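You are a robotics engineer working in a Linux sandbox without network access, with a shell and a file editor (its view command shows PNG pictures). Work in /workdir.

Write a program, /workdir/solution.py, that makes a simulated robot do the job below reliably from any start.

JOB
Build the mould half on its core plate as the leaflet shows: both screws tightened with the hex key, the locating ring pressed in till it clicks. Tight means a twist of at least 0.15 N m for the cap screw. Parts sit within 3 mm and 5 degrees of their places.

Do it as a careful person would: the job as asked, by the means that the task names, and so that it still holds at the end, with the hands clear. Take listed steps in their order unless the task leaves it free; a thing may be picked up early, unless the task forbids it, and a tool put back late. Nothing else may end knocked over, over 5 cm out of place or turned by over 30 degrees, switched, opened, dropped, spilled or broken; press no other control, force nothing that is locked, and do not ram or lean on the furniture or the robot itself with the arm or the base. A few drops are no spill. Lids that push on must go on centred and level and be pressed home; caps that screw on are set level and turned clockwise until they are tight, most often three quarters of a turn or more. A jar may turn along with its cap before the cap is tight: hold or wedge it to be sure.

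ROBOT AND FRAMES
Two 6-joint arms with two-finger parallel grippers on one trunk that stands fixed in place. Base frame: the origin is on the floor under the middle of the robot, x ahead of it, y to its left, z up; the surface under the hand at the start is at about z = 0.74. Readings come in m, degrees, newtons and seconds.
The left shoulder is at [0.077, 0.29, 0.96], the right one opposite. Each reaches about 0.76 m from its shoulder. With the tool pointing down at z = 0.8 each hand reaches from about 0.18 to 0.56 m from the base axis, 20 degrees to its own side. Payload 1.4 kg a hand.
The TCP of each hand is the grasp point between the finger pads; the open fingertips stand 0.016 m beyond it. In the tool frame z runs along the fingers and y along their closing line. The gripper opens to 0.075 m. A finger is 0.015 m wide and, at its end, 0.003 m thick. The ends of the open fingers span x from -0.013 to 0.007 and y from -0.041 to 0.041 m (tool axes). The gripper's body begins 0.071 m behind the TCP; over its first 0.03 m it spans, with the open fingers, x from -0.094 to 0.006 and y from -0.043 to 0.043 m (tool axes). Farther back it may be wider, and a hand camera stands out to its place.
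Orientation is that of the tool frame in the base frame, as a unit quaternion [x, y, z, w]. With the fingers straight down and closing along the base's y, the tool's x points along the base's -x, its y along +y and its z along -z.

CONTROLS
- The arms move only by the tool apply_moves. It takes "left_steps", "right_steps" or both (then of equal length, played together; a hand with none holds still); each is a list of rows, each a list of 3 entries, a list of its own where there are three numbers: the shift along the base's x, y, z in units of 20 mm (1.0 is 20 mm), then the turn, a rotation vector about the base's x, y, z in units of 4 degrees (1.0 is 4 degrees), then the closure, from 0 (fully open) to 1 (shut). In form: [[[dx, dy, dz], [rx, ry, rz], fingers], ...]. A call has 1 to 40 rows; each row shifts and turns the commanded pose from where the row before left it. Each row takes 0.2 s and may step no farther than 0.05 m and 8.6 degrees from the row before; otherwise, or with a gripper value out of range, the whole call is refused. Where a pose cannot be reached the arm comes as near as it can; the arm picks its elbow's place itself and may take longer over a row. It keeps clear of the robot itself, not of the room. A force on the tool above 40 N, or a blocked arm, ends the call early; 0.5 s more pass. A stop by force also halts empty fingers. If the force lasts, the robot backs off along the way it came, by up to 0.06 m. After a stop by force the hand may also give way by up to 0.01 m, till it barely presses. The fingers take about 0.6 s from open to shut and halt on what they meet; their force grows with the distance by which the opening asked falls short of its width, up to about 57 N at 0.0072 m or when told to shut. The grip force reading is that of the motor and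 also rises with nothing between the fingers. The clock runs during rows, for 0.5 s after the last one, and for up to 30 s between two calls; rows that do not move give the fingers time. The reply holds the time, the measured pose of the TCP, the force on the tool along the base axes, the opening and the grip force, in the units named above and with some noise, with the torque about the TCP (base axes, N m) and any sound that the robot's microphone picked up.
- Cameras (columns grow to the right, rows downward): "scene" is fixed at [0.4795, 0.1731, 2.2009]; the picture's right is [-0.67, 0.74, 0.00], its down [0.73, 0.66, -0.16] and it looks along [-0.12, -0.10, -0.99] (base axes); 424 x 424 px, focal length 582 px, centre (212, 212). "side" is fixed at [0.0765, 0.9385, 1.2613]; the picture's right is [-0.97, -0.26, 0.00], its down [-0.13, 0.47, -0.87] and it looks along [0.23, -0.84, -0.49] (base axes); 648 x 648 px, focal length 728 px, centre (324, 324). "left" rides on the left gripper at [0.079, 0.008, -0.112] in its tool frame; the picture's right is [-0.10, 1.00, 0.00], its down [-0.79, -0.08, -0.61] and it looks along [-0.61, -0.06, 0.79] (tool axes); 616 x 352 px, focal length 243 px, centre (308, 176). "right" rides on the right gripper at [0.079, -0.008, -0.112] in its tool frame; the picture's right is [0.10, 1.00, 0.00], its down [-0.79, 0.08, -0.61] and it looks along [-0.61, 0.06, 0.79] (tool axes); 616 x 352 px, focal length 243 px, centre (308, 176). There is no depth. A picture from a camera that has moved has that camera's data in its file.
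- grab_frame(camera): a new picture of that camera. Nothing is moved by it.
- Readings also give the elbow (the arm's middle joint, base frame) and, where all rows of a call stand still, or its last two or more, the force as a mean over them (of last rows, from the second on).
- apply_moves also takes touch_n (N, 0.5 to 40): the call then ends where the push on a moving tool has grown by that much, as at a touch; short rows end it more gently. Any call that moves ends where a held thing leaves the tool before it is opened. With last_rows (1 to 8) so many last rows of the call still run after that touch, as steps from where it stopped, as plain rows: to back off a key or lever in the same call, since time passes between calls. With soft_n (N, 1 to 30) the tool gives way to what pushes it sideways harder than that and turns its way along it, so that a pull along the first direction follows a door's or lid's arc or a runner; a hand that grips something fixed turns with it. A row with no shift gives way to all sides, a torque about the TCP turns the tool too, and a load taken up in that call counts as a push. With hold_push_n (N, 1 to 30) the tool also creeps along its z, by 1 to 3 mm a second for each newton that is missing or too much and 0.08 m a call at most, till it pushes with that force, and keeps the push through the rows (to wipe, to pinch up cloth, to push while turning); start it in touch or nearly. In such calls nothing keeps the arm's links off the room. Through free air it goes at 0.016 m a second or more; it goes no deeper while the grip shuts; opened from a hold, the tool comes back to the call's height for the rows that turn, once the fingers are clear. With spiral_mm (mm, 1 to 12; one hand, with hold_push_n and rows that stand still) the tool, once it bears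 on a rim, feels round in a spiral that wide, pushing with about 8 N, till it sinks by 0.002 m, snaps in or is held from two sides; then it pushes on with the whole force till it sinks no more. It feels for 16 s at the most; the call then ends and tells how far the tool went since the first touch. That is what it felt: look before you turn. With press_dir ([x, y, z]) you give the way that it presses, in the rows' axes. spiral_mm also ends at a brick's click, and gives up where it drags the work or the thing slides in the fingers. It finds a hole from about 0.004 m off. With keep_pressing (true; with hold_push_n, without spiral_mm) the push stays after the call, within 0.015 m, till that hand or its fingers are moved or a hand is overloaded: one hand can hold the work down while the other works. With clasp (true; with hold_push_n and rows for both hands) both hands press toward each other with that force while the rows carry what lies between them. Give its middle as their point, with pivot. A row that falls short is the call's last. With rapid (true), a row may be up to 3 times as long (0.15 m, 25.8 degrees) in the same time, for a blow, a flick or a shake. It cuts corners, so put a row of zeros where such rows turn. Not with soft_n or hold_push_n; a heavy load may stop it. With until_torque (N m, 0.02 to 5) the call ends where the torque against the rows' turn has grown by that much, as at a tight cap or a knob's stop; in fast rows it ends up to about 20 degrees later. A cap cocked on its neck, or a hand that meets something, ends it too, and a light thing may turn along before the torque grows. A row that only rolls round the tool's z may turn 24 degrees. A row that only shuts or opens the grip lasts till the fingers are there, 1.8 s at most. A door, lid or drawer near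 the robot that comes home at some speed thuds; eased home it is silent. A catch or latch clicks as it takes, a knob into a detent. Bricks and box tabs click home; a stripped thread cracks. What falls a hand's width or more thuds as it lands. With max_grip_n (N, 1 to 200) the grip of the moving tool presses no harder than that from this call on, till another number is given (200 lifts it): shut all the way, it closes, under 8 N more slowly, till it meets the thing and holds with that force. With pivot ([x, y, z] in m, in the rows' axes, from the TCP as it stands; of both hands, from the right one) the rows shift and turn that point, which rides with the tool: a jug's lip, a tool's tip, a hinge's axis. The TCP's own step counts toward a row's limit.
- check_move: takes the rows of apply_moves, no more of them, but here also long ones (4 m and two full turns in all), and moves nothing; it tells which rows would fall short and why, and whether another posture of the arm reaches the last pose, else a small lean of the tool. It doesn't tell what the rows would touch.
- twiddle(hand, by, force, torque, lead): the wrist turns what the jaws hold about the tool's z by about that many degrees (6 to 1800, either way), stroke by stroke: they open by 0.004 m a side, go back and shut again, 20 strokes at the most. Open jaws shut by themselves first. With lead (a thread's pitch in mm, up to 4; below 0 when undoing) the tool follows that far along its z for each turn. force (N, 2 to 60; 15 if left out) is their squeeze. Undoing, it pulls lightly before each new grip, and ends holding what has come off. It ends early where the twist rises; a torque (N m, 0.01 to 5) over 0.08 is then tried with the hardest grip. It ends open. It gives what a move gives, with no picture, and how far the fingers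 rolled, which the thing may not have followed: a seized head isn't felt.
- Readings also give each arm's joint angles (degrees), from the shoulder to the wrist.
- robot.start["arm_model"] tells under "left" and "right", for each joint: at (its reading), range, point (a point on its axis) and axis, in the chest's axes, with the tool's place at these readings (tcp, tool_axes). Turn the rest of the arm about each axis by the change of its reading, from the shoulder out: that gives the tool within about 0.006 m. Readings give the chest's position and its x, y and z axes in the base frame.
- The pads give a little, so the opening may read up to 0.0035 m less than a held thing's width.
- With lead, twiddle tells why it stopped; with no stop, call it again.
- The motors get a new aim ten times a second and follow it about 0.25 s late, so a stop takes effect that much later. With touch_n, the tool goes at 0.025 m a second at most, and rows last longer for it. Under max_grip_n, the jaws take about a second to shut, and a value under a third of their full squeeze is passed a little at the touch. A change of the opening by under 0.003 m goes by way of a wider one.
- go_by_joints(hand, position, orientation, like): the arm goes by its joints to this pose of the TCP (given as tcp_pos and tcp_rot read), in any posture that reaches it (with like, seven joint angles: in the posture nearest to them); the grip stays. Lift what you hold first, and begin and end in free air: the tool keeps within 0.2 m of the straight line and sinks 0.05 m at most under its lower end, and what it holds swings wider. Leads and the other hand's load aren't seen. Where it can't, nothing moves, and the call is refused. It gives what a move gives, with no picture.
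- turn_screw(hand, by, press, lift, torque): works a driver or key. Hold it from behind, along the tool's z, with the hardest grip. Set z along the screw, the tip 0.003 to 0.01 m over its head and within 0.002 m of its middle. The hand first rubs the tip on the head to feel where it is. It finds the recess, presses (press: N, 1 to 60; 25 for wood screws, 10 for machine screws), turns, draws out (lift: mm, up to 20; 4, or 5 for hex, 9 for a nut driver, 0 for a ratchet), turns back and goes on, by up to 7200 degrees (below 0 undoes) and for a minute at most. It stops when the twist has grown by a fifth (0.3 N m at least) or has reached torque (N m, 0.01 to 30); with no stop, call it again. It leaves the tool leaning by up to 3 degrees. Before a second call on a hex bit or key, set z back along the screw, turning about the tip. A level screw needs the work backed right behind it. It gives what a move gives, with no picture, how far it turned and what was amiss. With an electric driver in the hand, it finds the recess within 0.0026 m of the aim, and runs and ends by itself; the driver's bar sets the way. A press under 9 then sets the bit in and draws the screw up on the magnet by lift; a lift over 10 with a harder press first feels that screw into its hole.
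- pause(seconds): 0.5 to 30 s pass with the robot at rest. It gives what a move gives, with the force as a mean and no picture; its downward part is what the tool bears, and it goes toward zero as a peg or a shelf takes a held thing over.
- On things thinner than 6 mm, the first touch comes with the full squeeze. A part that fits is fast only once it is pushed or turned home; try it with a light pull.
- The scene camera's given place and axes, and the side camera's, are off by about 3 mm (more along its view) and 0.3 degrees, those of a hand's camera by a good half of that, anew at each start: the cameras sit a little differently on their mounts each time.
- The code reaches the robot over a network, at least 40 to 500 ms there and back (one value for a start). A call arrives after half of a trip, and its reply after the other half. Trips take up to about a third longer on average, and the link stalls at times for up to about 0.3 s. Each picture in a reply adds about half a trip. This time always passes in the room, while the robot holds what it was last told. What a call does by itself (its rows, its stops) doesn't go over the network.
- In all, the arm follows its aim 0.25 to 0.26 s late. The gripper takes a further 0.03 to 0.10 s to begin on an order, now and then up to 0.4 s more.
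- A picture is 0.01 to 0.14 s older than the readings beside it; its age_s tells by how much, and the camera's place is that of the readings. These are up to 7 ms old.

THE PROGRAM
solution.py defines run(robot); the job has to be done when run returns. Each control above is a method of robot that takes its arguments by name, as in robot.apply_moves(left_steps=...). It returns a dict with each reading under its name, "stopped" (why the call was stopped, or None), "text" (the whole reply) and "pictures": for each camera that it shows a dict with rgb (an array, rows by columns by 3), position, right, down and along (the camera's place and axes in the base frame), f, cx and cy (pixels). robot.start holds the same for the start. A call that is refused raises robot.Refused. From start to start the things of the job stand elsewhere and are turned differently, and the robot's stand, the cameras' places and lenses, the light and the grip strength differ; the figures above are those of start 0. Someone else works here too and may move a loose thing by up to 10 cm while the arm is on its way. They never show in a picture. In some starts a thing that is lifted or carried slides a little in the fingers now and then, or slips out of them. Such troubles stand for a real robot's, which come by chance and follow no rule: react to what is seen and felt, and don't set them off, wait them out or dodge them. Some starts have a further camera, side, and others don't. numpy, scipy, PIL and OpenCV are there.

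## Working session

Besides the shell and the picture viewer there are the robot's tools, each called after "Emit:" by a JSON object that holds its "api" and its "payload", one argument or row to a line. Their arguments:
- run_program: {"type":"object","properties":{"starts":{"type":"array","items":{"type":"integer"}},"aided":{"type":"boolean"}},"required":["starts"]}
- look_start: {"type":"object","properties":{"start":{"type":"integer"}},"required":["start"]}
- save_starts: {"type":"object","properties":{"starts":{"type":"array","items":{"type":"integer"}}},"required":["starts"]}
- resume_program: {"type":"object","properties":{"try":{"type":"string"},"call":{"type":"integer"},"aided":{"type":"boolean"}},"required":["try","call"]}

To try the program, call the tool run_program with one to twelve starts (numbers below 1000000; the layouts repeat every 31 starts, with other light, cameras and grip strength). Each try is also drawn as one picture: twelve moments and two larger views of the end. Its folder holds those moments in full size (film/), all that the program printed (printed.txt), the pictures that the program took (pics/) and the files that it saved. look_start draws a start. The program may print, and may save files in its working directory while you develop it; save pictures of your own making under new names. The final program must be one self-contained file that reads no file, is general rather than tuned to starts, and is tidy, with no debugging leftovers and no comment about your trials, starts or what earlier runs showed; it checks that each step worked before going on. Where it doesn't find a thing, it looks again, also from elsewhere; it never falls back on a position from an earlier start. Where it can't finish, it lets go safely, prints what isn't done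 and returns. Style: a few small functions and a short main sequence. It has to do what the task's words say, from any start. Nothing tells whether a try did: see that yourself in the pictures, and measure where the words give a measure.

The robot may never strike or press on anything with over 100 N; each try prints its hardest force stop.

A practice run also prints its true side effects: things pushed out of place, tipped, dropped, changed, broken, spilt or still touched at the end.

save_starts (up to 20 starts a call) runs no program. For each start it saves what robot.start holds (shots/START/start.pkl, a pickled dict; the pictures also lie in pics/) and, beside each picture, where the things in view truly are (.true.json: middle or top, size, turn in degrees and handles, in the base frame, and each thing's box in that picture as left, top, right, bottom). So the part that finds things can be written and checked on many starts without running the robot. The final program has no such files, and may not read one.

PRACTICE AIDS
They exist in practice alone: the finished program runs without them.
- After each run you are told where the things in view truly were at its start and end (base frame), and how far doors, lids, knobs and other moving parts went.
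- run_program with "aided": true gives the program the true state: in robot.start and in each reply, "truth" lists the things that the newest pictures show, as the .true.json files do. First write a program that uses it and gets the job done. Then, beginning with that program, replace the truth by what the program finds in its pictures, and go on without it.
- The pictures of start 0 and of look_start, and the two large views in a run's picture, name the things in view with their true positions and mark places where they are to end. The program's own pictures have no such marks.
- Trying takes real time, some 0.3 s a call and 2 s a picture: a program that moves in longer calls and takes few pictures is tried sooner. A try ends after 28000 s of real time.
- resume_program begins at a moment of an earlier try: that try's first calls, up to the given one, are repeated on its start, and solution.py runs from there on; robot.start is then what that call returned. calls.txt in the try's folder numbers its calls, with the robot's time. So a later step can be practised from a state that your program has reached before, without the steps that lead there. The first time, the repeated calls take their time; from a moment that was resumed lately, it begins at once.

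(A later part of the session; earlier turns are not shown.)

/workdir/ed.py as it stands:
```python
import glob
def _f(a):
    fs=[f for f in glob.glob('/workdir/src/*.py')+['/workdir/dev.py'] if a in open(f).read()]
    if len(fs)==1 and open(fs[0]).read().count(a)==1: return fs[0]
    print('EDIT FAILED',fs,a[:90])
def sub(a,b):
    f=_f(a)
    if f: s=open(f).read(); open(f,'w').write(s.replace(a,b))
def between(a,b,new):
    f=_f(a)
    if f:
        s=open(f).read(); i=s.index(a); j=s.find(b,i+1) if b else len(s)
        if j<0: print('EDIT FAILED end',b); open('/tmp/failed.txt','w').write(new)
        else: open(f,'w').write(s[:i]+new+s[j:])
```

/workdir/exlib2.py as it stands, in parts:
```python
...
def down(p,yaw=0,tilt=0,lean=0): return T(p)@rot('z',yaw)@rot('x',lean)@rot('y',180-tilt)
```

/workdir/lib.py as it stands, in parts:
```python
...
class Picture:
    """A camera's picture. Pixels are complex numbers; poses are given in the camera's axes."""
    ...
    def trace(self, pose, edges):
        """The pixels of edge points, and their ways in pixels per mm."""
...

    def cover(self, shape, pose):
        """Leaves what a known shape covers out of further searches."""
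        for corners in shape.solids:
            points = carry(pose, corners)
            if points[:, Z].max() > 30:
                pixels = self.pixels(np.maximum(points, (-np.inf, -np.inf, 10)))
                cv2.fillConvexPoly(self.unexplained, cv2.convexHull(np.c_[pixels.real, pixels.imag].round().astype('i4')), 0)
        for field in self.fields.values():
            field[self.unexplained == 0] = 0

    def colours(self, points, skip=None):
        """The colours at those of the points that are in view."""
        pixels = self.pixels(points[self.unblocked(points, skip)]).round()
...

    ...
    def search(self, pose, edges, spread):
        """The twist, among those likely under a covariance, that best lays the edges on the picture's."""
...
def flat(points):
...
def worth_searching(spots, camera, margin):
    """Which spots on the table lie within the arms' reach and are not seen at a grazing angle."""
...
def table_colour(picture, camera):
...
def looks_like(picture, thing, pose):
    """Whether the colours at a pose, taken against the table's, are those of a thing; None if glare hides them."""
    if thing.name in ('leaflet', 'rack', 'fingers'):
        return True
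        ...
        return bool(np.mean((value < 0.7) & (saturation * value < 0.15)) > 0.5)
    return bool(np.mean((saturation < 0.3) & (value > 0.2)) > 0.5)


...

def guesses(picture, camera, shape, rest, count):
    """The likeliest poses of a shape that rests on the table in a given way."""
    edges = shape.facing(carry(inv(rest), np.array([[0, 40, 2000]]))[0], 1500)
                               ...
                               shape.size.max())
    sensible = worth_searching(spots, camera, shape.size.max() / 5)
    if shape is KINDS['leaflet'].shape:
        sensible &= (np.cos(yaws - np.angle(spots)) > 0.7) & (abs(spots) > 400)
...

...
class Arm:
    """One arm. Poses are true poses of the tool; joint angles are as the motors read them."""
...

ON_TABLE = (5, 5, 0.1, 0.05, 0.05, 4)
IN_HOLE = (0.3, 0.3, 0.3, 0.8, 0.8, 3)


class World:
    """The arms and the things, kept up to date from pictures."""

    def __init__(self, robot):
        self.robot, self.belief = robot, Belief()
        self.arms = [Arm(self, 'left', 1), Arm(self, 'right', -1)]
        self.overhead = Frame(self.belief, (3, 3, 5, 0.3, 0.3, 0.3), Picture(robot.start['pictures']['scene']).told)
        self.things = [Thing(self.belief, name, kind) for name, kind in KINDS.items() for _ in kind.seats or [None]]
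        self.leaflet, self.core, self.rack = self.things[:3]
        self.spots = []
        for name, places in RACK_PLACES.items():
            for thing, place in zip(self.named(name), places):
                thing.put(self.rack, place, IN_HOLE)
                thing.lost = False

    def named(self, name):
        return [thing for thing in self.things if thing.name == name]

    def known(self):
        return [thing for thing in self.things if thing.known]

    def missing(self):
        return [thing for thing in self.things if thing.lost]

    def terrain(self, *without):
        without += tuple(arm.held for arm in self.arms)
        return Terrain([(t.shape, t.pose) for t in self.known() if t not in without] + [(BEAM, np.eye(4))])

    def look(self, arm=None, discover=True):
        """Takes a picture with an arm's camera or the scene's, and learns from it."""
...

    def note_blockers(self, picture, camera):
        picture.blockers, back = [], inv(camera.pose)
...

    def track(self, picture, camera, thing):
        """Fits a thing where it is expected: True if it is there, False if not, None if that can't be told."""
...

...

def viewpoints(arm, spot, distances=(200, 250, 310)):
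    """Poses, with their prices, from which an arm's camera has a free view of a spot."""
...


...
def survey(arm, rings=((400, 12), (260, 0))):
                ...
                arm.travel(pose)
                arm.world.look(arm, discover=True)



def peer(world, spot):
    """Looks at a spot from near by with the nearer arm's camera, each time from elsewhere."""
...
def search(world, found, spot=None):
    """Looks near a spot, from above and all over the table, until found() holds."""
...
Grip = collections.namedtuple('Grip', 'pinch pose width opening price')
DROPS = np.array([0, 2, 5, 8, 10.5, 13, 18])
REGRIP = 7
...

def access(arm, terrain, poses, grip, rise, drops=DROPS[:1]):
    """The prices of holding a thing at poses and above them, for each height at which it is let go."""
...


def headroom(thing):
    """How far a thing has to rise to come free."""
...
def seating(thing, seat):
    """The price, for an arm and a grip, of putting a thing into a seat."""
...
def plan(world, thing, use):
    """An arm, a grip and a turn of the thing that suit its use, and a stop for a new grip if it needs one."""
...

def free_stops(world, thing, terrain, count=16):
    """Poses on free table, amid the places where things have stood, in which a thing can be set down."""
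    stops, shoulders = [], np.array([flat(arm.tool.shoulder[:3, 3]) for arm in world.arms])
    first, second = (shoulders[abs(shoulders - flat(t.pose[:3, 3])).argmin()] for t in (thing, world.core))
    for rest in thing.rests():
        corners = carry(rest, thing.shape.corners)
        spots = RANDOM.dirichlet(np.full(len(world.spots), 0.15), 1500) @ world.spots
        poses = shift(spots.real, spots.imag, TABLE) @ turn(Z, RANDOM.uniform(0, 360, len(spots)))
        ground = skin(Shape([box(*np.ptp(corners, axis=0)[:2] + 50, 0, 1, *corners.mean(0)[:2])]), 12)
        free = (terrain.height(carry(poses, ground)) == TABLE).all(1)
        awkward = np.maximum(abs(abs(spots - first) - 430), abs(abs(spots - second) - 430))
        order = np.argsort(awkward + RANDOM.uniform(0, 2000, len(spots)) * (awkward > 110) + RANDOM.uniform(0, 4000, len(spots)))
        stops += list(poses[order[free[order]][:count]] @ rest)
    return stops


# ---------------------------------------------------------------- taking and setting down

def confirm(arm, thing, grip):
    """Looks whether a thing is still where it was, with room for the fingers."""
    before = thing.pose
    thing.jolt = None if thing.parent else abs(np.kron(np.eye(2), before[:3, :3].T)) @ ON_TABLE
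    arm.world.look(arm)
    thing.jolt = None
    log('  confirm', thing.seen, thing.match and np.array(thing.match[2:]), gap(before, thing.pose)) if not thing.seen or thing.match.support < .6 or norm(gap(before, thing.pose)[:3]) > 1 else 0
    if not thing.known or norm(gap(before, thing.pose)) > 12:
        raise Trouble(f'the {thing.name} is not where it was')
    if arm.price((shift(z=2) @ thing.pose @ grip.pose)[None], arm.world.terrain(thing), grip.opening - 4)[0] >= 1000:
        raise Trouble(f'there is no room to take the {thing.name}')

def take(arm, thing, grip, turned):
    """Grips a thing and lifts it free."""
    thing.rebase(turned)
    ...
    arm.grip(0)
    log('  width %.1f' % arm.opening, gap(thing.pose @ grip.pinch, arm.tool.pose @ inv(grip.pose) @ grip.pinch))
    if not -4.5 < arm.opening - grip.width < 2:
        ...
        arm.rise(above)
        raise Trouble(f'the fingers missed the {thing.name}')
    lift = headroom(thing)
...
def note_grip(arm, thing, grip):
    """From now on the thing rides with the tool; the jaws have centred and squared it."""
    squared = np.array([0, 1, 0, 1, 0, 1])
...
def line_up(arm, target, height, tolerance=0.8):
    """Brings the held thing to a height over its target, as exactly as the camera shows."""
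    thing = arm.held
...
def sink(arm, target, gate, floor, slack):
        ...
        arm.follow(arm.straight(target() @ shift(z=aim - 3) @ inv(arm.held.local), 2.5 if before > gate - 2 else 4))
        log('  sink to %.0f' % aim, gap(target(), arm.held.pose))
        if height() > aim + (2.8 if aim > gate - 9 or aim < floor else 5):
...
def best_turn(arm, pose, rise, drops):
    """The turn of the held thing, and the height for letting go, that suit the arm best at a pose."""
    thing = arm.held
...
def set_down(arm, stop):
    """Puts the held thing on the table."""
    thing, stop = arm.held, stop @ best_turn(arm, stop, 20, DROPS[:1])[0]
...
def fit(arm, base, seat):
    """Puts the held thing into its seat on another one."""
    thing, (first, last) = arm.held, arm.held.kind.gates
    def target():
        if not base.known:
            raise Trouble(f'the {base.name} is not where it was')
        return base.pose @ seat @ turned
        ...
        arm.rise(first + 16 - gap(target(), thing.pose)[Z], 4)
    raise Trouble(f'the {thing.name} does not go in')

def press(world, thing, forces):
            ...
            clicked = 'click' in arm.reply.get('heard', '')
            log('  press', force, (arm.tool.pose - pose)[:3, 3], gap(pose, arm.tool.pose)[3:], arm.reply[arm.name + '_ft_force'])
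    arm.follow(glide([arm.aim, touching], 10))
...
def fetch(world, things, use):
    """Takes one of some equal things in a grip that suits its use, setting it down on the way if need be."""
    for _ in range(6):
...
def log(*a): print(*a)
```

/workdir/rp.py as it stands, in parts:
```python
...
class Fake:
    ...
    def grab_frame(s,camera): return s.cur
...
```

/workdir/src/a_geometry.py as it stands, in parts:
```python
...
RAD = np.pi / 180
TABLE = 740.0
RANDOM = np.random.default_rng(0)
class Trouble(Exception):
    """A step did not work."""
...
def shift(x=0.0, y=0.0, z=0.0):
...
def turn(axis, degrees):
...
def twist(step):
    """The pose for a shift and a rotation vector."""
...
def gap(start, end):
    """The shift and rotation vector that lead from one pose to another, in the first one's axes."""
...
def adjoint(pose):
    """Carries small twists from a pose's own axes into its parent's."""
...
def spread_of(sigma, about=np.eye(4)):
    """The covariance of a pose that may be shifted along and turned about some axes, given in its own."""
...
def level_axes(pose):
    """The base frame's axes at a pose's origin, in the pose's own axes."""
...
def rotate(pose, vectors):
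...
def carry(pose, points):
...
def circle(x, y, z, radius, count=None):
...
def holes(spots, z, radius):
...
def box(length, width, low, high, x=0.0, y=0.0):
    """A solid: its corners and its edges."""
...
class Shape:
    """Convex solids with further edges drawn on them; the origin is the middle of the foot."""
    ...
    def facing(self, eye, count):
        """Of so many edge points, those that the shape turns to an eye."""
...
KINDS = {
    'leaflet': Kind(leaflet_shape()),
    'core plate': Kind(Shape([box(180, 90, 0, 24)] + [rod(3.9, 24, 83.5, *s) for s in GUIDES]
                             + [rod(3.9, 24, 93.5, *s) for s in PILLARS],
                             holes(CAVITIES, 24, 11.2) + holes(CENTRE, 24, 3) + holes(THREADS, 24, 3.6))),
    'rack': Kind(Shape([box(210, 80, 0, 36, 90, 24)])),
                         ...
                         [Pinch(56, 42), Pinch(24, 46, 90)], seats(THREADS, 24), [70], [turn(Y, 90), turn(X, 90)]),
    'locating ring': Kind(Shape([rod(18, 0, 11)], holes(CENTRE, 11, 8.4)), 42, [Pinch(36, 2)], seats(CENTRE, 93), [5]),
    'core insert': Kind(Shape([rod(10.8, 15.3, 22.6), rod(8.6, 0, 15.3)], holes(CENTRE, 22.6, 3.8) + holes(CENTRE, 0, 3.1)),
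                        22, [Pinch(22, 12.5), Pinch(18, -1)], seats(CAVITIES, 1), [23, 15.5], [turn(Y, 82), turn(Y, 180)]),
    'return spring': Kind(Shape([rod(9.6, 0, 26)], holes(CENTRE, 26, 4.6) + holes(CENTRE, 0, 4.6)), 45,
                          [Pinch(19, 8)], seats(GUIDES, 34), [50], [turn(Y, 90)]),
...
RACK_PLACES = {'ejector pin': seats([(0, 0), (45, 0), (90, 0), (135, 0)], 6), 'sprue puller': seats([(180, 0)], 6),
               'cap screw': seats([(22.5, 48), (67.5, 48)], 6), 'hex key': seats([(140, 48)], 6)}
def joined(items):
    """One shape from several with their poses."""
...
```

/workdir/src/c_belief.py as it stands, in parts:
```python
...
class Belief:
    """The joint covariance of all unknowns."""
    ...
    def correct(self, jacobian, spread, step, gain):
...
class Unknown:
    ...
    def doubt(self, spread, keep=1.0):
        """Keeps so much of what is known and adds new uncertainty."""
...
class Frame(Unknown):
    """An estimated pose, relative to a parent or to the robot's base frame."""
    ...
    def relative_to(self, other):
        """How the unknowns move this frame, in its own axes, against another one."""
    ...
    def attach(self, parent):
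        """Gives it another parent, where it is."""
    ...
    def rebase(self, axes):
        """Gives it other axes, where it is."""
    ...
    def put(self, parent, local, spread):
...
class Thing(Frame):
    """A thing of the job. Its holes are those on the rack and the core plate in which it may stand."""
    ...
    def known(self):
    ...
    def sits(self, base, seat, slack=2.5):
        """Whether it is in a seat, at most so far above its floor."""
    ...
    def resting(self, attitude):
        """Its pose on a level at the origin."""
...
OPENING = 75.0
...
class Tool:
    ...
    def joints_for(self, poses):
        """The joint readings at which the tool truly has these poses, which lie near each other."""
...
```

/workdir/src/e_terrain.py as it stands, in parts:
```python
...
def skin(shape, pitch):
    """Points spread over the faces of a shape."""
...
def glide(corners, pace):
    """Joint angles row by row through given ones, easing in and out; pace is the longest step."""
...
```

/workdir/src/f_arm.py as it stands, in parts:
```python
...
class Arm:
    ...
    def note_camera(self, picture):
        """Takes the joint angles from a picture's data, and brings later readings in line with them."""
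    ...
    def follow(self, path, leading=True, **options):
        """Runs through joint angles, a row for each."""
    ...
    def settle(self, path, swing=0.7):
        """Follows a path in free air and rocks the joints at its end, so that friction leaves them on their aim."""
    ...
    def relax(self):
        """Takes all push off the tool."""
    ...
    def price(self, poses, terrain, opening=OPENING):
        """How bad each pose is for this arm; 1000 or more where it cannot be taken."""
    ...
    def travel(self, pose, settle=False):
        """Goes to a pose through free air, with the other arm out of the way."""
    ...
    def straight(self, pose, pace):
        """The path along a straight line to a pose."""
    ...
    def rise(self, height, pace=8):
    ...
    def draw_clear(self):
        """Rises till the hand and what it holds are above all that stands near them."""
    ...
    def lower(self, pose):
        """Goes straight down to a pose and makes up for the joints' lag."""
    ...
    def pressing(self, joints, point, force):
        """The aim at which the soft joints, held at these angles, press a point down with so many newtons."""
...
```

```bash
cd /workdir; python - <<'EOF'
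from ed import *
between("ON_TABLE = (5, 5","    def named(self, name):",'''ON_TABLE = (5, 5, 0.1, 0.05, 0.05, 4)
IN_HOLE = spread_of((0.3, 0.3, 0.4, 0.6, 0.6, 1))
# A sudden change that a thing may have undergone: its likeliest twist, and a covariance.
Jolt = collections.namedtuple('Jolt', 'step spread')


def along(way, farthest):
    """The jolt of a thing that has moved some distance one way."""
    step = np.r_[way, 0, 0, 0] * farthest
    return Jolt(0.55 * step, np.outer(step, step) / 11 + spread_of((0.2, 0.2, 0.2, 0.3, 0.3, 0.2)))


def evidence(match):
    return (match.support - 0.45) * match.share if match else 0


class World:
    """The arms and the things, kept up to date from pictures."""

    def __init__(self, robot):
        self.robot, self.belief = robot, Belief()
        self.arms = [Arm(self, 'left', 1), Arm(self, 'right', -1)]
        self.overhead = Frame(self.belief, (3, 3, 5, 0.3, 0.3, 0.3), Picture(robot.start['pictures']['scene']).told)
        self.things = [Thing(self.belief, name, kind) for name, kind in KINDS.items() for _ in kind.seats or [None]]
        self.leaflet, self.core, self.rack = self.things[:3]
        self.spots, self.sounds = [], ''
        for name, places in RACK_PLACES.items():
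            for thing, place in zip(self.named(name), places):
                thing.put(self.rack, place, IN_HOLE + spread_of((0, 0, 0, 0.5, 0.5, 3)))
                thing.lost, thing.holes[self.rack] = False, place

''')
between("    def look(self, arm=None, discover=True):","    def note_blockers(",'''    def look(self, arm=None, doubted=None, jolts=(), discover=True):
        """Takes a picture with an arm's camera or the scene's, and learns from it."""
        name, camera = (arm.name, arm.camera) if arm else ('scene', self.overhead)
        picture = Picture(self.robot.grab_frame(camera=name)['pictures'][name])
        if arm:
            arm.note_camera(picture)
            if arm.opening > OPENING - 0.7:
                self.track(picture, camera, arm.fingers)
            if arm.held:
                arm.held.doubt(spread_of((0.05, 0.03, 0.1, 0.15, 0.15, 0.1), arm.hold.pinch))
        self.note_blockers(picture, camera)
        picture.white, pose = table_colour(picture, camera.pose), camera.pose
        scale = {t: picture.focal / norm((t.pose - pose)[:3, 3]) for t in self.known() if t is not self.leaflet}
        for thing in sorted(scale, key=lambda t: (t is doubted, -scale[t] * len(t.shape.edges))):
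            near = scale[thing] > 0.55 or not arm
            thing.seen = self.track(picture, camera, thing, jolts if thing is doubted else ()) if near else None
            if thing.seen is False and not thing.parent and arm and discover:
                thing.lost, thing.fallen = True, len(self.spots) > 0
                log('  LOST', thing.name, np.array(thing.match[2:]))
            if norm(gap(pose, camera.pose)) > 3:
                pose = camera.pose
                self.note_blockers(picture, camera)
        if discover and self.missing():
            self.revisit(picture, camera)
            self.discover(picture, camera)
        return picture

''')
between("    def track(self, picture, camera, thing):","def viewpoints(",'''    def track(self, picture, camera, thing, jolts=()):
        """Fits a thing where it is expected: True if it is there, False if not, None if that can't be told."""
        pose, jacobian = inv(camera.pose) @ thing.pose, thing.relative_to(camera)
        ray = np.r_[inv(pose)[:3, 3], 0, 0, 0]
        blur = np.outer(ray, ray) * (0.25 * norm(ray) / picture.focal / thing.shape.size.max()) ** 2
        spread = jacobian @ self.belief.cov @ jacobian.T + blur + spread_of([norm(ray) / 2000] * 3 + [0.05] * 3)
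        match, change = picture.match(thing.shape, pose, spread, thing), Jolt(np.zeros(6), 0)
        for jolt in jolts:
            other = picture.match(thing.shape, pose @ twist(jolt.step), spread + jolt.spread, thing)
            if evidence(other) > max(evidence(match), 0) + 0.06 and other.surprise < 12:
                log('  jolt', thing.name, other.step + jolt.step, np.array([match.support if match else 0, other.support]))
                match, change = other, jolt
        thing.match = match
        if not match:
            return None
        alike = isinstance(thing.parent, Tool) or looks_like(picture, thing, pose @ twist(change.step + match.step))
        if match.surprise > 50 or match.support < (0.7 if alike is False else 0.52 if thing.fallen else 0.33):
            return False if match.share > 0.55 else None
        if thing.lost and not alike:
            return None
        thing.local = thing.local @ twist(change.step)
        thing.doubt(change.spread)
        self.belief.correct(jacobian, spread + change.spread, match.step, match.gain)
        return True if match.share > 0.15 else None

    def revisit(self, picture, camera):
        """Looks for missing things in the holes that they came from or were bound for."""
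        for thing in self.missing():
            for base, seat in thing.holes.items():
                near = picture.focal > 0.75 * norm((base.pose @ seat - camera.pose)[:3, 3])
                if near and thing.lost and base.known and not any(t.sits(base, seat, 99) for t in self.named(thing.name)):
                    last = thing.pose
                    thing.put(base, seat, IN_HOLE + spread_of((0, 0, 0.5, 0, 0, 15 * (base is self.rack))))
                    thing.seen = self.track(picture, camera, thing, [along((0, 0, 1), thing.kind.gates[0])])
                    log('  revisit', thing.name, base.name, thing.seen, thing.match and np.array(thing.match[2:]))
                    thing.lost = thing.fallen = not thing.seen
                    if thing.lost:
                        thing.put(None, last, IN_HOLE)

    def levels(self, thing):
        """The heights over the table at which a thing may have come to rest."""
        tops = [carry(t.pose, t.shape.solids[0])[:, Z].max() - TABLE for t in self.known()
                if t.shape.size[X] > 100 and t is not self.leaflet and norm((t.pose - thing.pose)[:2, 3]) < 300]
        return sorted({0, *np.round(tops)}) if thing.fallen else [0]

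    def discover(self, picture, camera):
        """Looks for the things that are missing."""
        self.note_blockers(picture, camera)
        for owner, shape, back, _, _ in picture.blockers:
            picture.cover(shape, inv(back), isinstance(owner, Thing) and any(t.fallen for t in self.missing()))
        for name in dict.fromkeys(thing.name for thing in self.missing()):
            spare = sorted((thing for thing in self.named(name) if thing.lost), key=lambda thing: not thing.fallen)
            load = [(thing.shape, thing.local) for thing in self.things if thing.parent is spare[0] and not thing.lost]
            shape = joined([(spare[0].shape, np.eye(4))] + load) if load else spare[0].shape
            rests = [shift(z=level) @ rest for level in self.levels(spare[0]) for rest in spare[0].rests(spare[0].fallen)]
            for thing, pose in zip(spare, sightings(picture, camera.pose, spare[0], shape, rests, self.terrain())):
                thing.put(None, pose, spread_of(freedom(thing), level_axes(pose)))
                thing.lost = False
                thing.seen = thing is self.leaflet or self.track(picture, camera, thing)
                log('  found', thing.name, pose[:3, 3], pose[:3, Z], thing.match and np.array(thing.match[2:]))
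                self.note_blockers(picture, camera)
                picture.cover(shape, inv(camera.pose) @ thing.pose)


def freedom(thing):
    """How well a resting thing's place is known at first sight: a long one that fell may lean on something."""
    return np.add(ON_TABLE, np.multiply((0, 0, 3, 2.5, 2.5, 0), thing.fallen and 110 < thing.shape.size[X] and thing.shape.top < 20))


def sightings(picture, camera, thing, shape, rests, terrain):
    """The poses at which a picture shows such a thing at rest, the clearest first."""
    found, free = [], freedom(thing) > 1
    for rest in rests:
        axes, level = level_axes(rest), TABLE + carry(rest, shape.corners)[:, Z].min()
        spread = spread_of(np.maximum(freedom(thing) * 0.8, (0, 0, 1, 0.4, 0.4, 0)), axes)
        for pose in guesses(picture, camera, shape, rest, lambda middles: abs(terrain.height(middles) - level) < 2.5):
            match = picture.match(shape, inv(camera) @ pose, spread)
            score = match.support * match.share ** 0.3 - 0.05 * (level > TABLE + 1) if match and match.share > 0.55 else 0
            if score > (0.42 if thing.name == 'leaflet' else 0.56):
                pose = pose @ axes @ twist(adjoint(inv(axes)) @ match.step * free) @ inv(axes)
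                taken = np.mean(terrain.height(carry(pose, shape.body)) > level + 2)
                if looks_like(picture, thing, inv(camera) @ pose) and taken < 0.3:
                    same_way = thing.name != 'core plate' or pose[:3, X] @ thing.pose[:3, X] > 0
                    found.append((score, pose if same_way else pose @ turn(Z, 180)))
    poses = [pose for _, pose in sorted(found, key=lambda item: -item[0])]
    middles = [carry(pose, shape.corners).mean(0) for pose in poses]
    return [pose for i, pose in enumerate(poses) if all(norm(middles[i] - m) > 0.9 * shape.size[Y] for m in middles[:i])]


''')
sub('''def guesses(picture, camera, shape, rest, count):
    """The likeliest poses of a shape that rests on the table in a given way."""''','''def guesses(picture, camera, shape, rest, borne, count=10):
    """The likeliest poses of a shape that rests in a given way; borne tells where its middle may be."""''')
sub('''    sensible = worth_searching(spots, camera, shape.size.max() / 5)
''','''    middles = spots + np.exp(1j * yaws) * flat(carry(rest, shape.solids[0]).mean(0))
    sensible = worth_searching(spots, camera, shape.size.max() / 5) & borne(np.c_[middles.real, middles.imag])
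''')
between("    def cover(self, shape, pose):","    def colours(",'''    def cover(self, shape, pose, only_edges=False):
        """Leaves what a known shape covers, or only its edges, out of further searches."""
        if only_edges:
            for pixel in self.trace(pose, shape.facing(inv(pose)[:3, 3], 4000))[0]:
                cv2.circle(self.unexplained, (round(pixel.real), round(pixel.imag)), 1, 0, -1)
        for corners in [] if only_edges else shape.solids:
            points = carry(pose, corners)
            if points[:, Z].max() > 30:
                pixels = self.pixels(np.maximum(points, (-np.inf, -np.inf, 10)))
                cv2.fillConvexPoly(self.unexplained, cv2.convexHull(np.c_[pixels.real, pixels.imag].round().astype('i4')), 0)
        for field in self.fields.values():
            field[self.unexplained == 0] = 0

''')
sub("    if thing.name in ('leaflet', 'rack', 'fingers'):","    if thing.name in ('leaflet', 'rack'):")
sub("    return bool(np.mean((saturation < 0.3) & (value > 0.2)) > 0.5)","    if thing.name == 'ejector pin':\n        return bool(np.mean(saturation * np.minimum(value, 0.5) < 0.15) > 0.5)\n    return bool(np.mean((saturation < 0.3) & (value > 0.2)) > 0.5)")
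sub("                arm.world.look(arm, discover=True)\n\n\n\n","                arm.world.look(arm)\n\n\n")
sub("isinstance(owner, Thing) and any(t.fallen for t in self.missing())","owner in self.things[1:] and any(t.fallen for t in self.missing())")
# ---------------- plan
between("DROPS = np.array","def access(",'''DROPS = np.array([0, 2, 5, 8, 10.5, 12, 14, 18])
REGRIP = 7
STEEP = (0, -12, 10, 20, 30, 38, 45, 52)
ASKEW = (-165, -150, -135, -115, -100, -85, -70, -55, -45, -35, -25, 58, 70, 85, 100, 115, 135, 150, 165, 180)


def fingertips(tilt):
    """For fingers that lean so far and end on a level: the height of their pads, and the tool's pose from there."""
    cos, sin = np.cos(tilt * RAD), np.sin(tilt * RAD)
    return shift(z=5.6 * abs(cos) + max(6.3 * sin, -8.5 * sin)), turn(Y, 180 - tilt) @ shift(z=-11.5)


def grips(thing):
    """The ways to hold a thing; pinch lies upright between the fingertips, pose is the tool's."""
    found = []
    for number, (width, height, yaw, offsets) in enumerate(thing.kind.pinches):
        backs = (0, 2.8) if not thing.upright and width < 15 else (0,)
        for x, tilt, back in itertools.product(offsets, STEEP if thing.upright else STEEP + ASKEW, backs):
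            pads, tool = fingertips(tilt)
            pinch = turn(Z, yaw) @ shift(x, 0, height) @ pads
            if height > 0 or abs(tilt) > 110:
                found.append(Grip(pinch, pinch @ tool @ shift(z=-back), width, min(OPENING, width + (14 if thing.round else 20)),
                                  number + abs(x) / 4 + 3 * (width > 60) + back))
    return found


''')
between("def free_stops(",None,'''def free_stops(world, thing, terrain, count=16):
    """Poses on free table, amid the places where things have stood, in which a thing can be set down.

    One that has toppled may also be let go leaning, so that it tips into the next attitude by itself.
    """
    stops, shoulders = [], np.array([flat(arm.tool.shoulder[:3, 3]) for arm in world.arms])
    first, second = (shoulders[abs(shoulders - flat(t.pose[:3, 3])).argmin()] for t in (thing, world.core))
    rests = thing.rests(not thing.upright or thing.name in RACK_PLACES)
    if not thing.upright and thing.name not in RACK_PLACES:
        rests += [thing.resting(turn(Y, lean)) for lean in (11, -11, 100)[:2 + (thing.pose[Z, Z] < -0.9)]]
    for rest in rests:
        corners = carry(rest, thing.shape.corners)
        spots = RANDOM.dirichlet(np.full(len(world.spots), 0.15), 1500) @ world.spots
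        poses = shift(spots.real, spots.imag, TABLE) @ turn(Z, RANDOM.uniform(0, 360, len(spots)))
        ground = skin(Shape([box(*np.ptp(corners, axis=0)[:2] + 50, 0, 1, *corners.mean(0)[:2])]), 12)
        free = (terrain.height(carry(poses, ground)) == TABLE).all(1)
        awkward = np.maximum(abs(abs(spots - first) - 430), abs(abs(spots - second) - 430))
        order = np.argsort(awkward + RANDOM.uniform(0, 2000, len(spots)) * (awkward > 110) + RANDOM.uniform(0, 4000, len(spots)))
        stops += list(poses[order[free[order]][:count]] @ rest)
    return stops
''')
EOF
cat > src/i_handle.py <<'EOF'


# ---------------------------------------------------------------- taking and setting down

def confirm(arm, thing, grip):
    """Looks whether a thing is still where it was, with room for the fingers."""
    before = thing.pose
    nudged = Jolt(np.zeros(6), spread_of(freedom(thing), level_axes(before)))
    arm.world.look(arm, thing, [] if thing.parent else [nudged])
    log('  confirm', thing.seen, thing.match and np.array(thing.match[2:]), gap(before, thing.pose)) if not thing.seen or thing.match.support < .6 or norm(gap(before, thing.pose)[:3]) > 1 else 0
    if not thing.known or norm(gap(before, thing.pose)) > 12:
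        raise Moved(f'the {thing.name} is not where it was')
    if arm.price((shift(z=2) @ thing.pose @ grip.pose)[None], arm.world.terrain(thing), grip.opening - 4)[0] >= 1000:
        raise Moved(f'there is no room to take the {thing.name}')


def take(arm, thing, grip, turned):
    """Grips a thing and lifts it free."""
    thing.rebase(turned)
    above = carry(thing.pose, thing.shape.corners)[:, Z].max() - (thing.pose @ grip.pinch)[Z, 3] + 16
    arm.closure = 1 - grip.opening / OPENING
    arm.travel(shift(z=above + 35) @ thing.pose @ grip.pose)
    confirm(arm, thing, grip)
    for _ in range(3):
        arm.settle(arm.straight(shift(z=above) @ thing.pose @ grip.pose, 12))
        confirm(arm, thing, grip)
        if norm((arm.tool.pose - thing.pose @ grip.pose)[:2, 3]) < 1.8:
            break
    arm.lower(thing.pose @ grip.pose)
    arm.grip(0)
    log('  width %.1f' % arm.opening, gap(thing.pose @ grip.pinch, arm.tool.pose @ inv(grip.pose) @ grip.pinch))
    if not -4 < arm.opening - grip.width < 2:
        arm.grip(grip.opening)
        arm.rise(above)
        thing.attach(None)
        thing.lost = thing.fallen = True
        raise Trouble(f'the fingers missed the {thing.name}')
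    lift = headroom(thing)
    note_grip(arm, thing, grip)
    arm.rise(lift + 8)
    check_hold(arm)


def note_grip(arm, thing, grip):
    """From now on the thing rides with the tool; the jaws have centred and squared it."""
    squared = np.array([0, 1, 0, 1, 0, 1])
    thing.attach(arm.tool)
    thing.rebase(grip.pinch)
    thing.local = thing.local @ twist(gap(thing.local, inv(grip.pose) @ grip.pinch) * squared)
    thing.doubt(spread_of((0.4, 0.4, 0.3, 0.8, 1.2 + 2 * thing.fallen, 0.6)), keep=1 - squared)
    thing.rebase(inv(grip.pinch))
    arm.held, arm.hold, thing.fallen = thing, grip, False


def check_hold(arm):
    """Looks how the held thing sits in the fingers: it may have slid down or swung."""
    thing, before = arm.held, arm.held.local
    swung = Jolt(np.zeros(6), spread_of((0.3, 0.3, 0.3, 2, 1.5, 0.5), arm.hold.pinch))
    arm.world.look(arm, thing, [swung, along(-thing.pose[Z, :3], 10)])
    log('  hold', thing.seen, thing.match and np.array(thing.match[2:]), gap(before, thing.local)) if not thing.seen or thing.match.support < .55 or norm(gap(before, thing.local)) > .9 else 0


def line_up(arm, target, height, tolerance=0.8):
    """Brings the held thing to a height over its target, as exactly as the camera shows."""
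    thing = arm.held
    for attempt in range(7):
        pose = shift(z=height) @ target() @ inv(thing.local)
        if norm((pose - arm.tool.pose)[:2, 3]) > 25 or norm(gap(pose, arm.tool.pose)[3:]) > 25:
            arm.travel(shift(z=20) @ pose, settle=True)
        else:
            arm.settle(arm.straight(pose, 10))
        check_hold(arm)
        miss = gap(shift(z=height) @ target(), thing.pose)
        aside = norm(miss[:2]) + abs(miss[5]) * RAD * thing.shape.size[X] / 3
        if aside < tolerance * 1.25 ** attempt and abs(miss[Z]) < 4:
            log('  line', attempt, miss) if attempt > 2 else 0
            return
    raise Trouble(f'the {thing.name} cannot be lined up')


def wiggle(arm, target, radius, force):
    """Moves the held thing round in growing circles, tapping it down."""
    thing = arm.held
    foot = target() @ shift(z=gap(target(), thing.pose)[Z] - 0.5)
    phase = np.arange(26) * 0.8
    size = radius * np.minimum(np.linspace(0.2, 1.15, 26), np.linspace(8, 0, 26))
    swings = np.c_[np.cos(phase), np.sin(phase), 0 * phase, 0.2 * np.cos(0.6 * phase), 0.2 * np.sin(0.6 * phase),
                   0.4 * np.sin(1.45 * phase)]
    path = arm.tool.joints_for(foot @ twist(swings * size[:, None]) @ inv(thing.local))
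    pushes = itertools.cycle((force, force, 0))
    arm.follow([arm.pressing(joints, foot[:3, 3], push) for joints, push in zip(path, pushes)])


def sink(arm, target, floor, enough):
    """Lowers the held thing gate by gate, working it in where it catches; gives the height that it gets to."""
    thing, stuck = arm.held, 0
    height = gap(target(), thing.pose)[Z]
    while height > (enough if stuck else floor + 1.8) and stuck < 4:
        gate = next((gate for gate in thing.kind.gates if gate < height + 4.5), 0)
        aim = max(min(gate, height + 2) - 7, height - 25, floor - 1)
        arm.follow(arm.straight(target() @ shift(z=aim - 0.5) @ inv(thing.local), 3))
        log('  sink to %.0f' % aim, gap(target(), thing.pose))
        if gap(target(), thing.pose)[Z] > aim + 2.8:
            wiggle(arm, target, 2.5 + 1.3 * stuck, 1.6 + 0.3 * stuck)
            log('  wiggled', gap(target(), thing.pose))
        before, height = height, gap(target(), thing.pose)[Z]
        stuck = stuck + 1 if height > before - 1.5 else 0
    return height


def let_go(arm, parent, local, spread, jolts=()):
    """Opens the fingers, rises, and sees whether the thing is where it should now be."""
    thing, arm.held = arm.held, None
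    thing.put(parent, local, spread)
    arm.relax()
    arm.grip(arm.hold.opening)
    arm.rise(50, 10)
    arm.world.look(arm, thing, jolts)
    log('  left', thing.seen, thing.match and np.array(thing.match[2:]), gap(local, thing.local))
    for _ in range(2):
        if not thing.seen and thing.known:
            peer(arm.world, carry(thing.pose, thing.shape.solids[0]).mean(0), thing, jolts)
            log('  peered', thing.seen, thing.match and np.array(thing.match[2:]), gap(local, thing.local))
    if not thing.seen:
        thing.attach(None)
        thing.lost = thing.fallen = True


def best_turn(arm, pose, rise, drops):
    """The turn of the held thing, and the height for letting go, that suit the arm best at a pose."""
    thing = arm.held
    slid = shift(z=max(0, rotate(pose, (inv(thing.local) - arm.hold.pose)[:3, 3])[Z]))
    prices = access(arm, arm.world.terrain(), slid @ pose @ thing.symmetries, arm.hold, rise, drops)
    turned, drop = np.unravel_index(prices.argmin(), prices.shape)
    log('  PRICE', prices.min()) if prices.min() > 100 else 0
    return thing.symmetries[turned], drops[drop]


def set_down(arm, stop):
    """Puts the held thing on the table."""
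    thing, stop = arm.held, stop @ best_turn(arm, stop, 20, DROPS[:1])[0]
    line_up(arm, lambda: stop, 14, 4)
    arm.lower(shift(z=-0.5) @ stop @ inv(thing.local))
    thing.fallen = stop[Z, Z] < 0.999
    lean = np.cross(stop[Z, :3], min(thing.rests(True), key=lambda rest: norm(rest[Z, :3] - stop[Z, :3]))[Z, :3])
    let_go(arm, None, stop, spread_of(ON_TABLE, level_axes(stop)))
    thing.lost |= thing.fallen


def fit(arm, base, seat):
    """Puts the held thing into its seat on another one."""
    thing, gates = arm.held, arm.held.kind.gates
    thing.holes[base] = seat

    def target():
        if not base.known:
            raise Trouble(f'the {base.name} is not where it was')
        return base.pose @ seat @ turned @ shift(aside)
    for aside in (0, 2, -2):
        turned, _ = best_turn(arm, base.pose @ seat, gates[0] + 15, DROPS)
        line_up(arm, target, gates[0] + 7)
        drop = best_turn(arm, base.pose @ seat, gates[0] + 15, DROPS)[1]
        enough = np.clip(gates[-1] - 4, drop + 2.5, drop + 8)
        height = sink(arm, target, drop, enough)
        if height < max(enough, gates[0] - 25, 5) and norm(gap(target(), thing.pose)[:2]) < 10:
            return let_go(arm, base, seat @ turned, IN_HOLE, [along((0, 0, 1), max(height, 0) + 4)])
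        arm.relax()
        arm.rise(gates[0] + 14 - height, 4)
        thing.doubt(spread_of((0.5, 0.2, 0.5, 1, 2.5, 0.3), arm.hold.pinch))
    raise Trouble(f'the {thing.name} does not go in')


def press(world, thing, force):
    """Presses on a thing's top with the fingertips, and looks how far it has gone."""
    opening = {'locating ring': 21, 'return spring': 11, 'core insert': 9}.get(thing.name, 0 if thing.round else 20)
    top, terrain = thing.pose @ shift(z=thing.shape.top), world.terrain(thing)
    poses = (top @ thing.symmetries[:, None] @ [np.matmul(*fingertips(tilt)) for tilt in STEEP]).reshape(-1, 4, 4)
    prices = np.array([arm.price(shift(z=1) @ poses, terrain, opening) + 8 * poses[:, Z, Z]
                       + norm(arm.tool.shoulder - top) / 100 for arm in world.arms])
    if prices.min() > 900:
        raise Trouble(f'no hand can press on the {thing.name}')
    arm, pose = world.arms[prices.min(1).argmin()], poses[prices.min(0).argmin()]
    arm.closure = 1 - opening / OPENING
    arm.travel(shift(z=35) @ pose)
    for _ in range(2):
        world.look(arm)
        arm.settle(arm.straight(shift(z=9) @ pose, 10))
    arm.follow(arm.straight(shift(z=-2) @ pose, 3))
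    touching = arm.tool.joints_for(shift(z=-2) @ pose)
    log('  touch', (arm.tool.pose - pose)[:3, 3])
    arm.follow(np.linspace(arm.aim, arm.pressing(touching, top[:3, 3], force), 12))
    log('  press', force, (arm.tool.pose - pose)[:3, 3], arm.reply[arm.name + '_ft_force'])
    arm.follow(glide([arm.aim, touching], 10))
    arm.rise(45)
    thing.doubt(spread_of((0.1, 0.1, 2.5, 0.3, 0.3, 0)))
    world.look(arm)
    log('  pressed', thing.seen, thing.local[:3, 3])


def put_back(arm):
    """Returns the held thing to the rack if it came from there, or else sets it down on free table."""
    thing, world = arm.held, arm.world
    terrain, home = world.terrain(), thing.holes.get(world.rack)
    if home is not None and world.rack.known and seating(thing, world.rack, home)(arm, arm.hold, terrain) < 1000:
        return fit(arm, world.rack, home)
    set_down(arm, min(free_stops(world, thing, terrain, True),
                      key=lambda stop: access(arm, terrain, stop @ thing.symmetries, arm.hold, 20).min() - 20 * (stop[Z, Z] > 0.999)))


def free_hands(world):
    """Draws the hands clear and puts back what they hold."""
    for arm in world.arms:
        arm.draw_clear()
        if arm.held:
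            put_back(arm)


def fetch(world, things, use):
    """Takes one of some equal things in a grip that suits its use, setting it down on the way if need be."""
    for arm in world.arms:
        if arm.held in things and use(arm, arm.hold, world.terrain()) < 25:
            return arm
    free_hands(world)
    for _ in range(12):
        thing = find(world, things)
        try:
            arm, grip, turned, stop = plan(world, thing, use)
            take(arm, thing, grip, turned)
        except Moved as news:
            print(news)
            continue
        if stop is None:
            return arm
        set_down(arm, stop)
    raise Trouble(f'the {things[0].name} cannot be taken')


def find(world, things):
    """The first of some equal things that is known; what is missing of them, or the core plate, is looked for."""
    for wanted in (world.core, *(thing.parent or thing for thing in things)):
        search(world, lambda: wanted.known, wanted.pose[:3, 3])
    thing = next((thing for thing in things if thing.known), None)
    if not thing or not world.core.known:
        raise Trouble(f'the {things[0].name if world.core.known else world.core.name} cannot be found')
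    return thing
EOF
```

```text
(no output)
```

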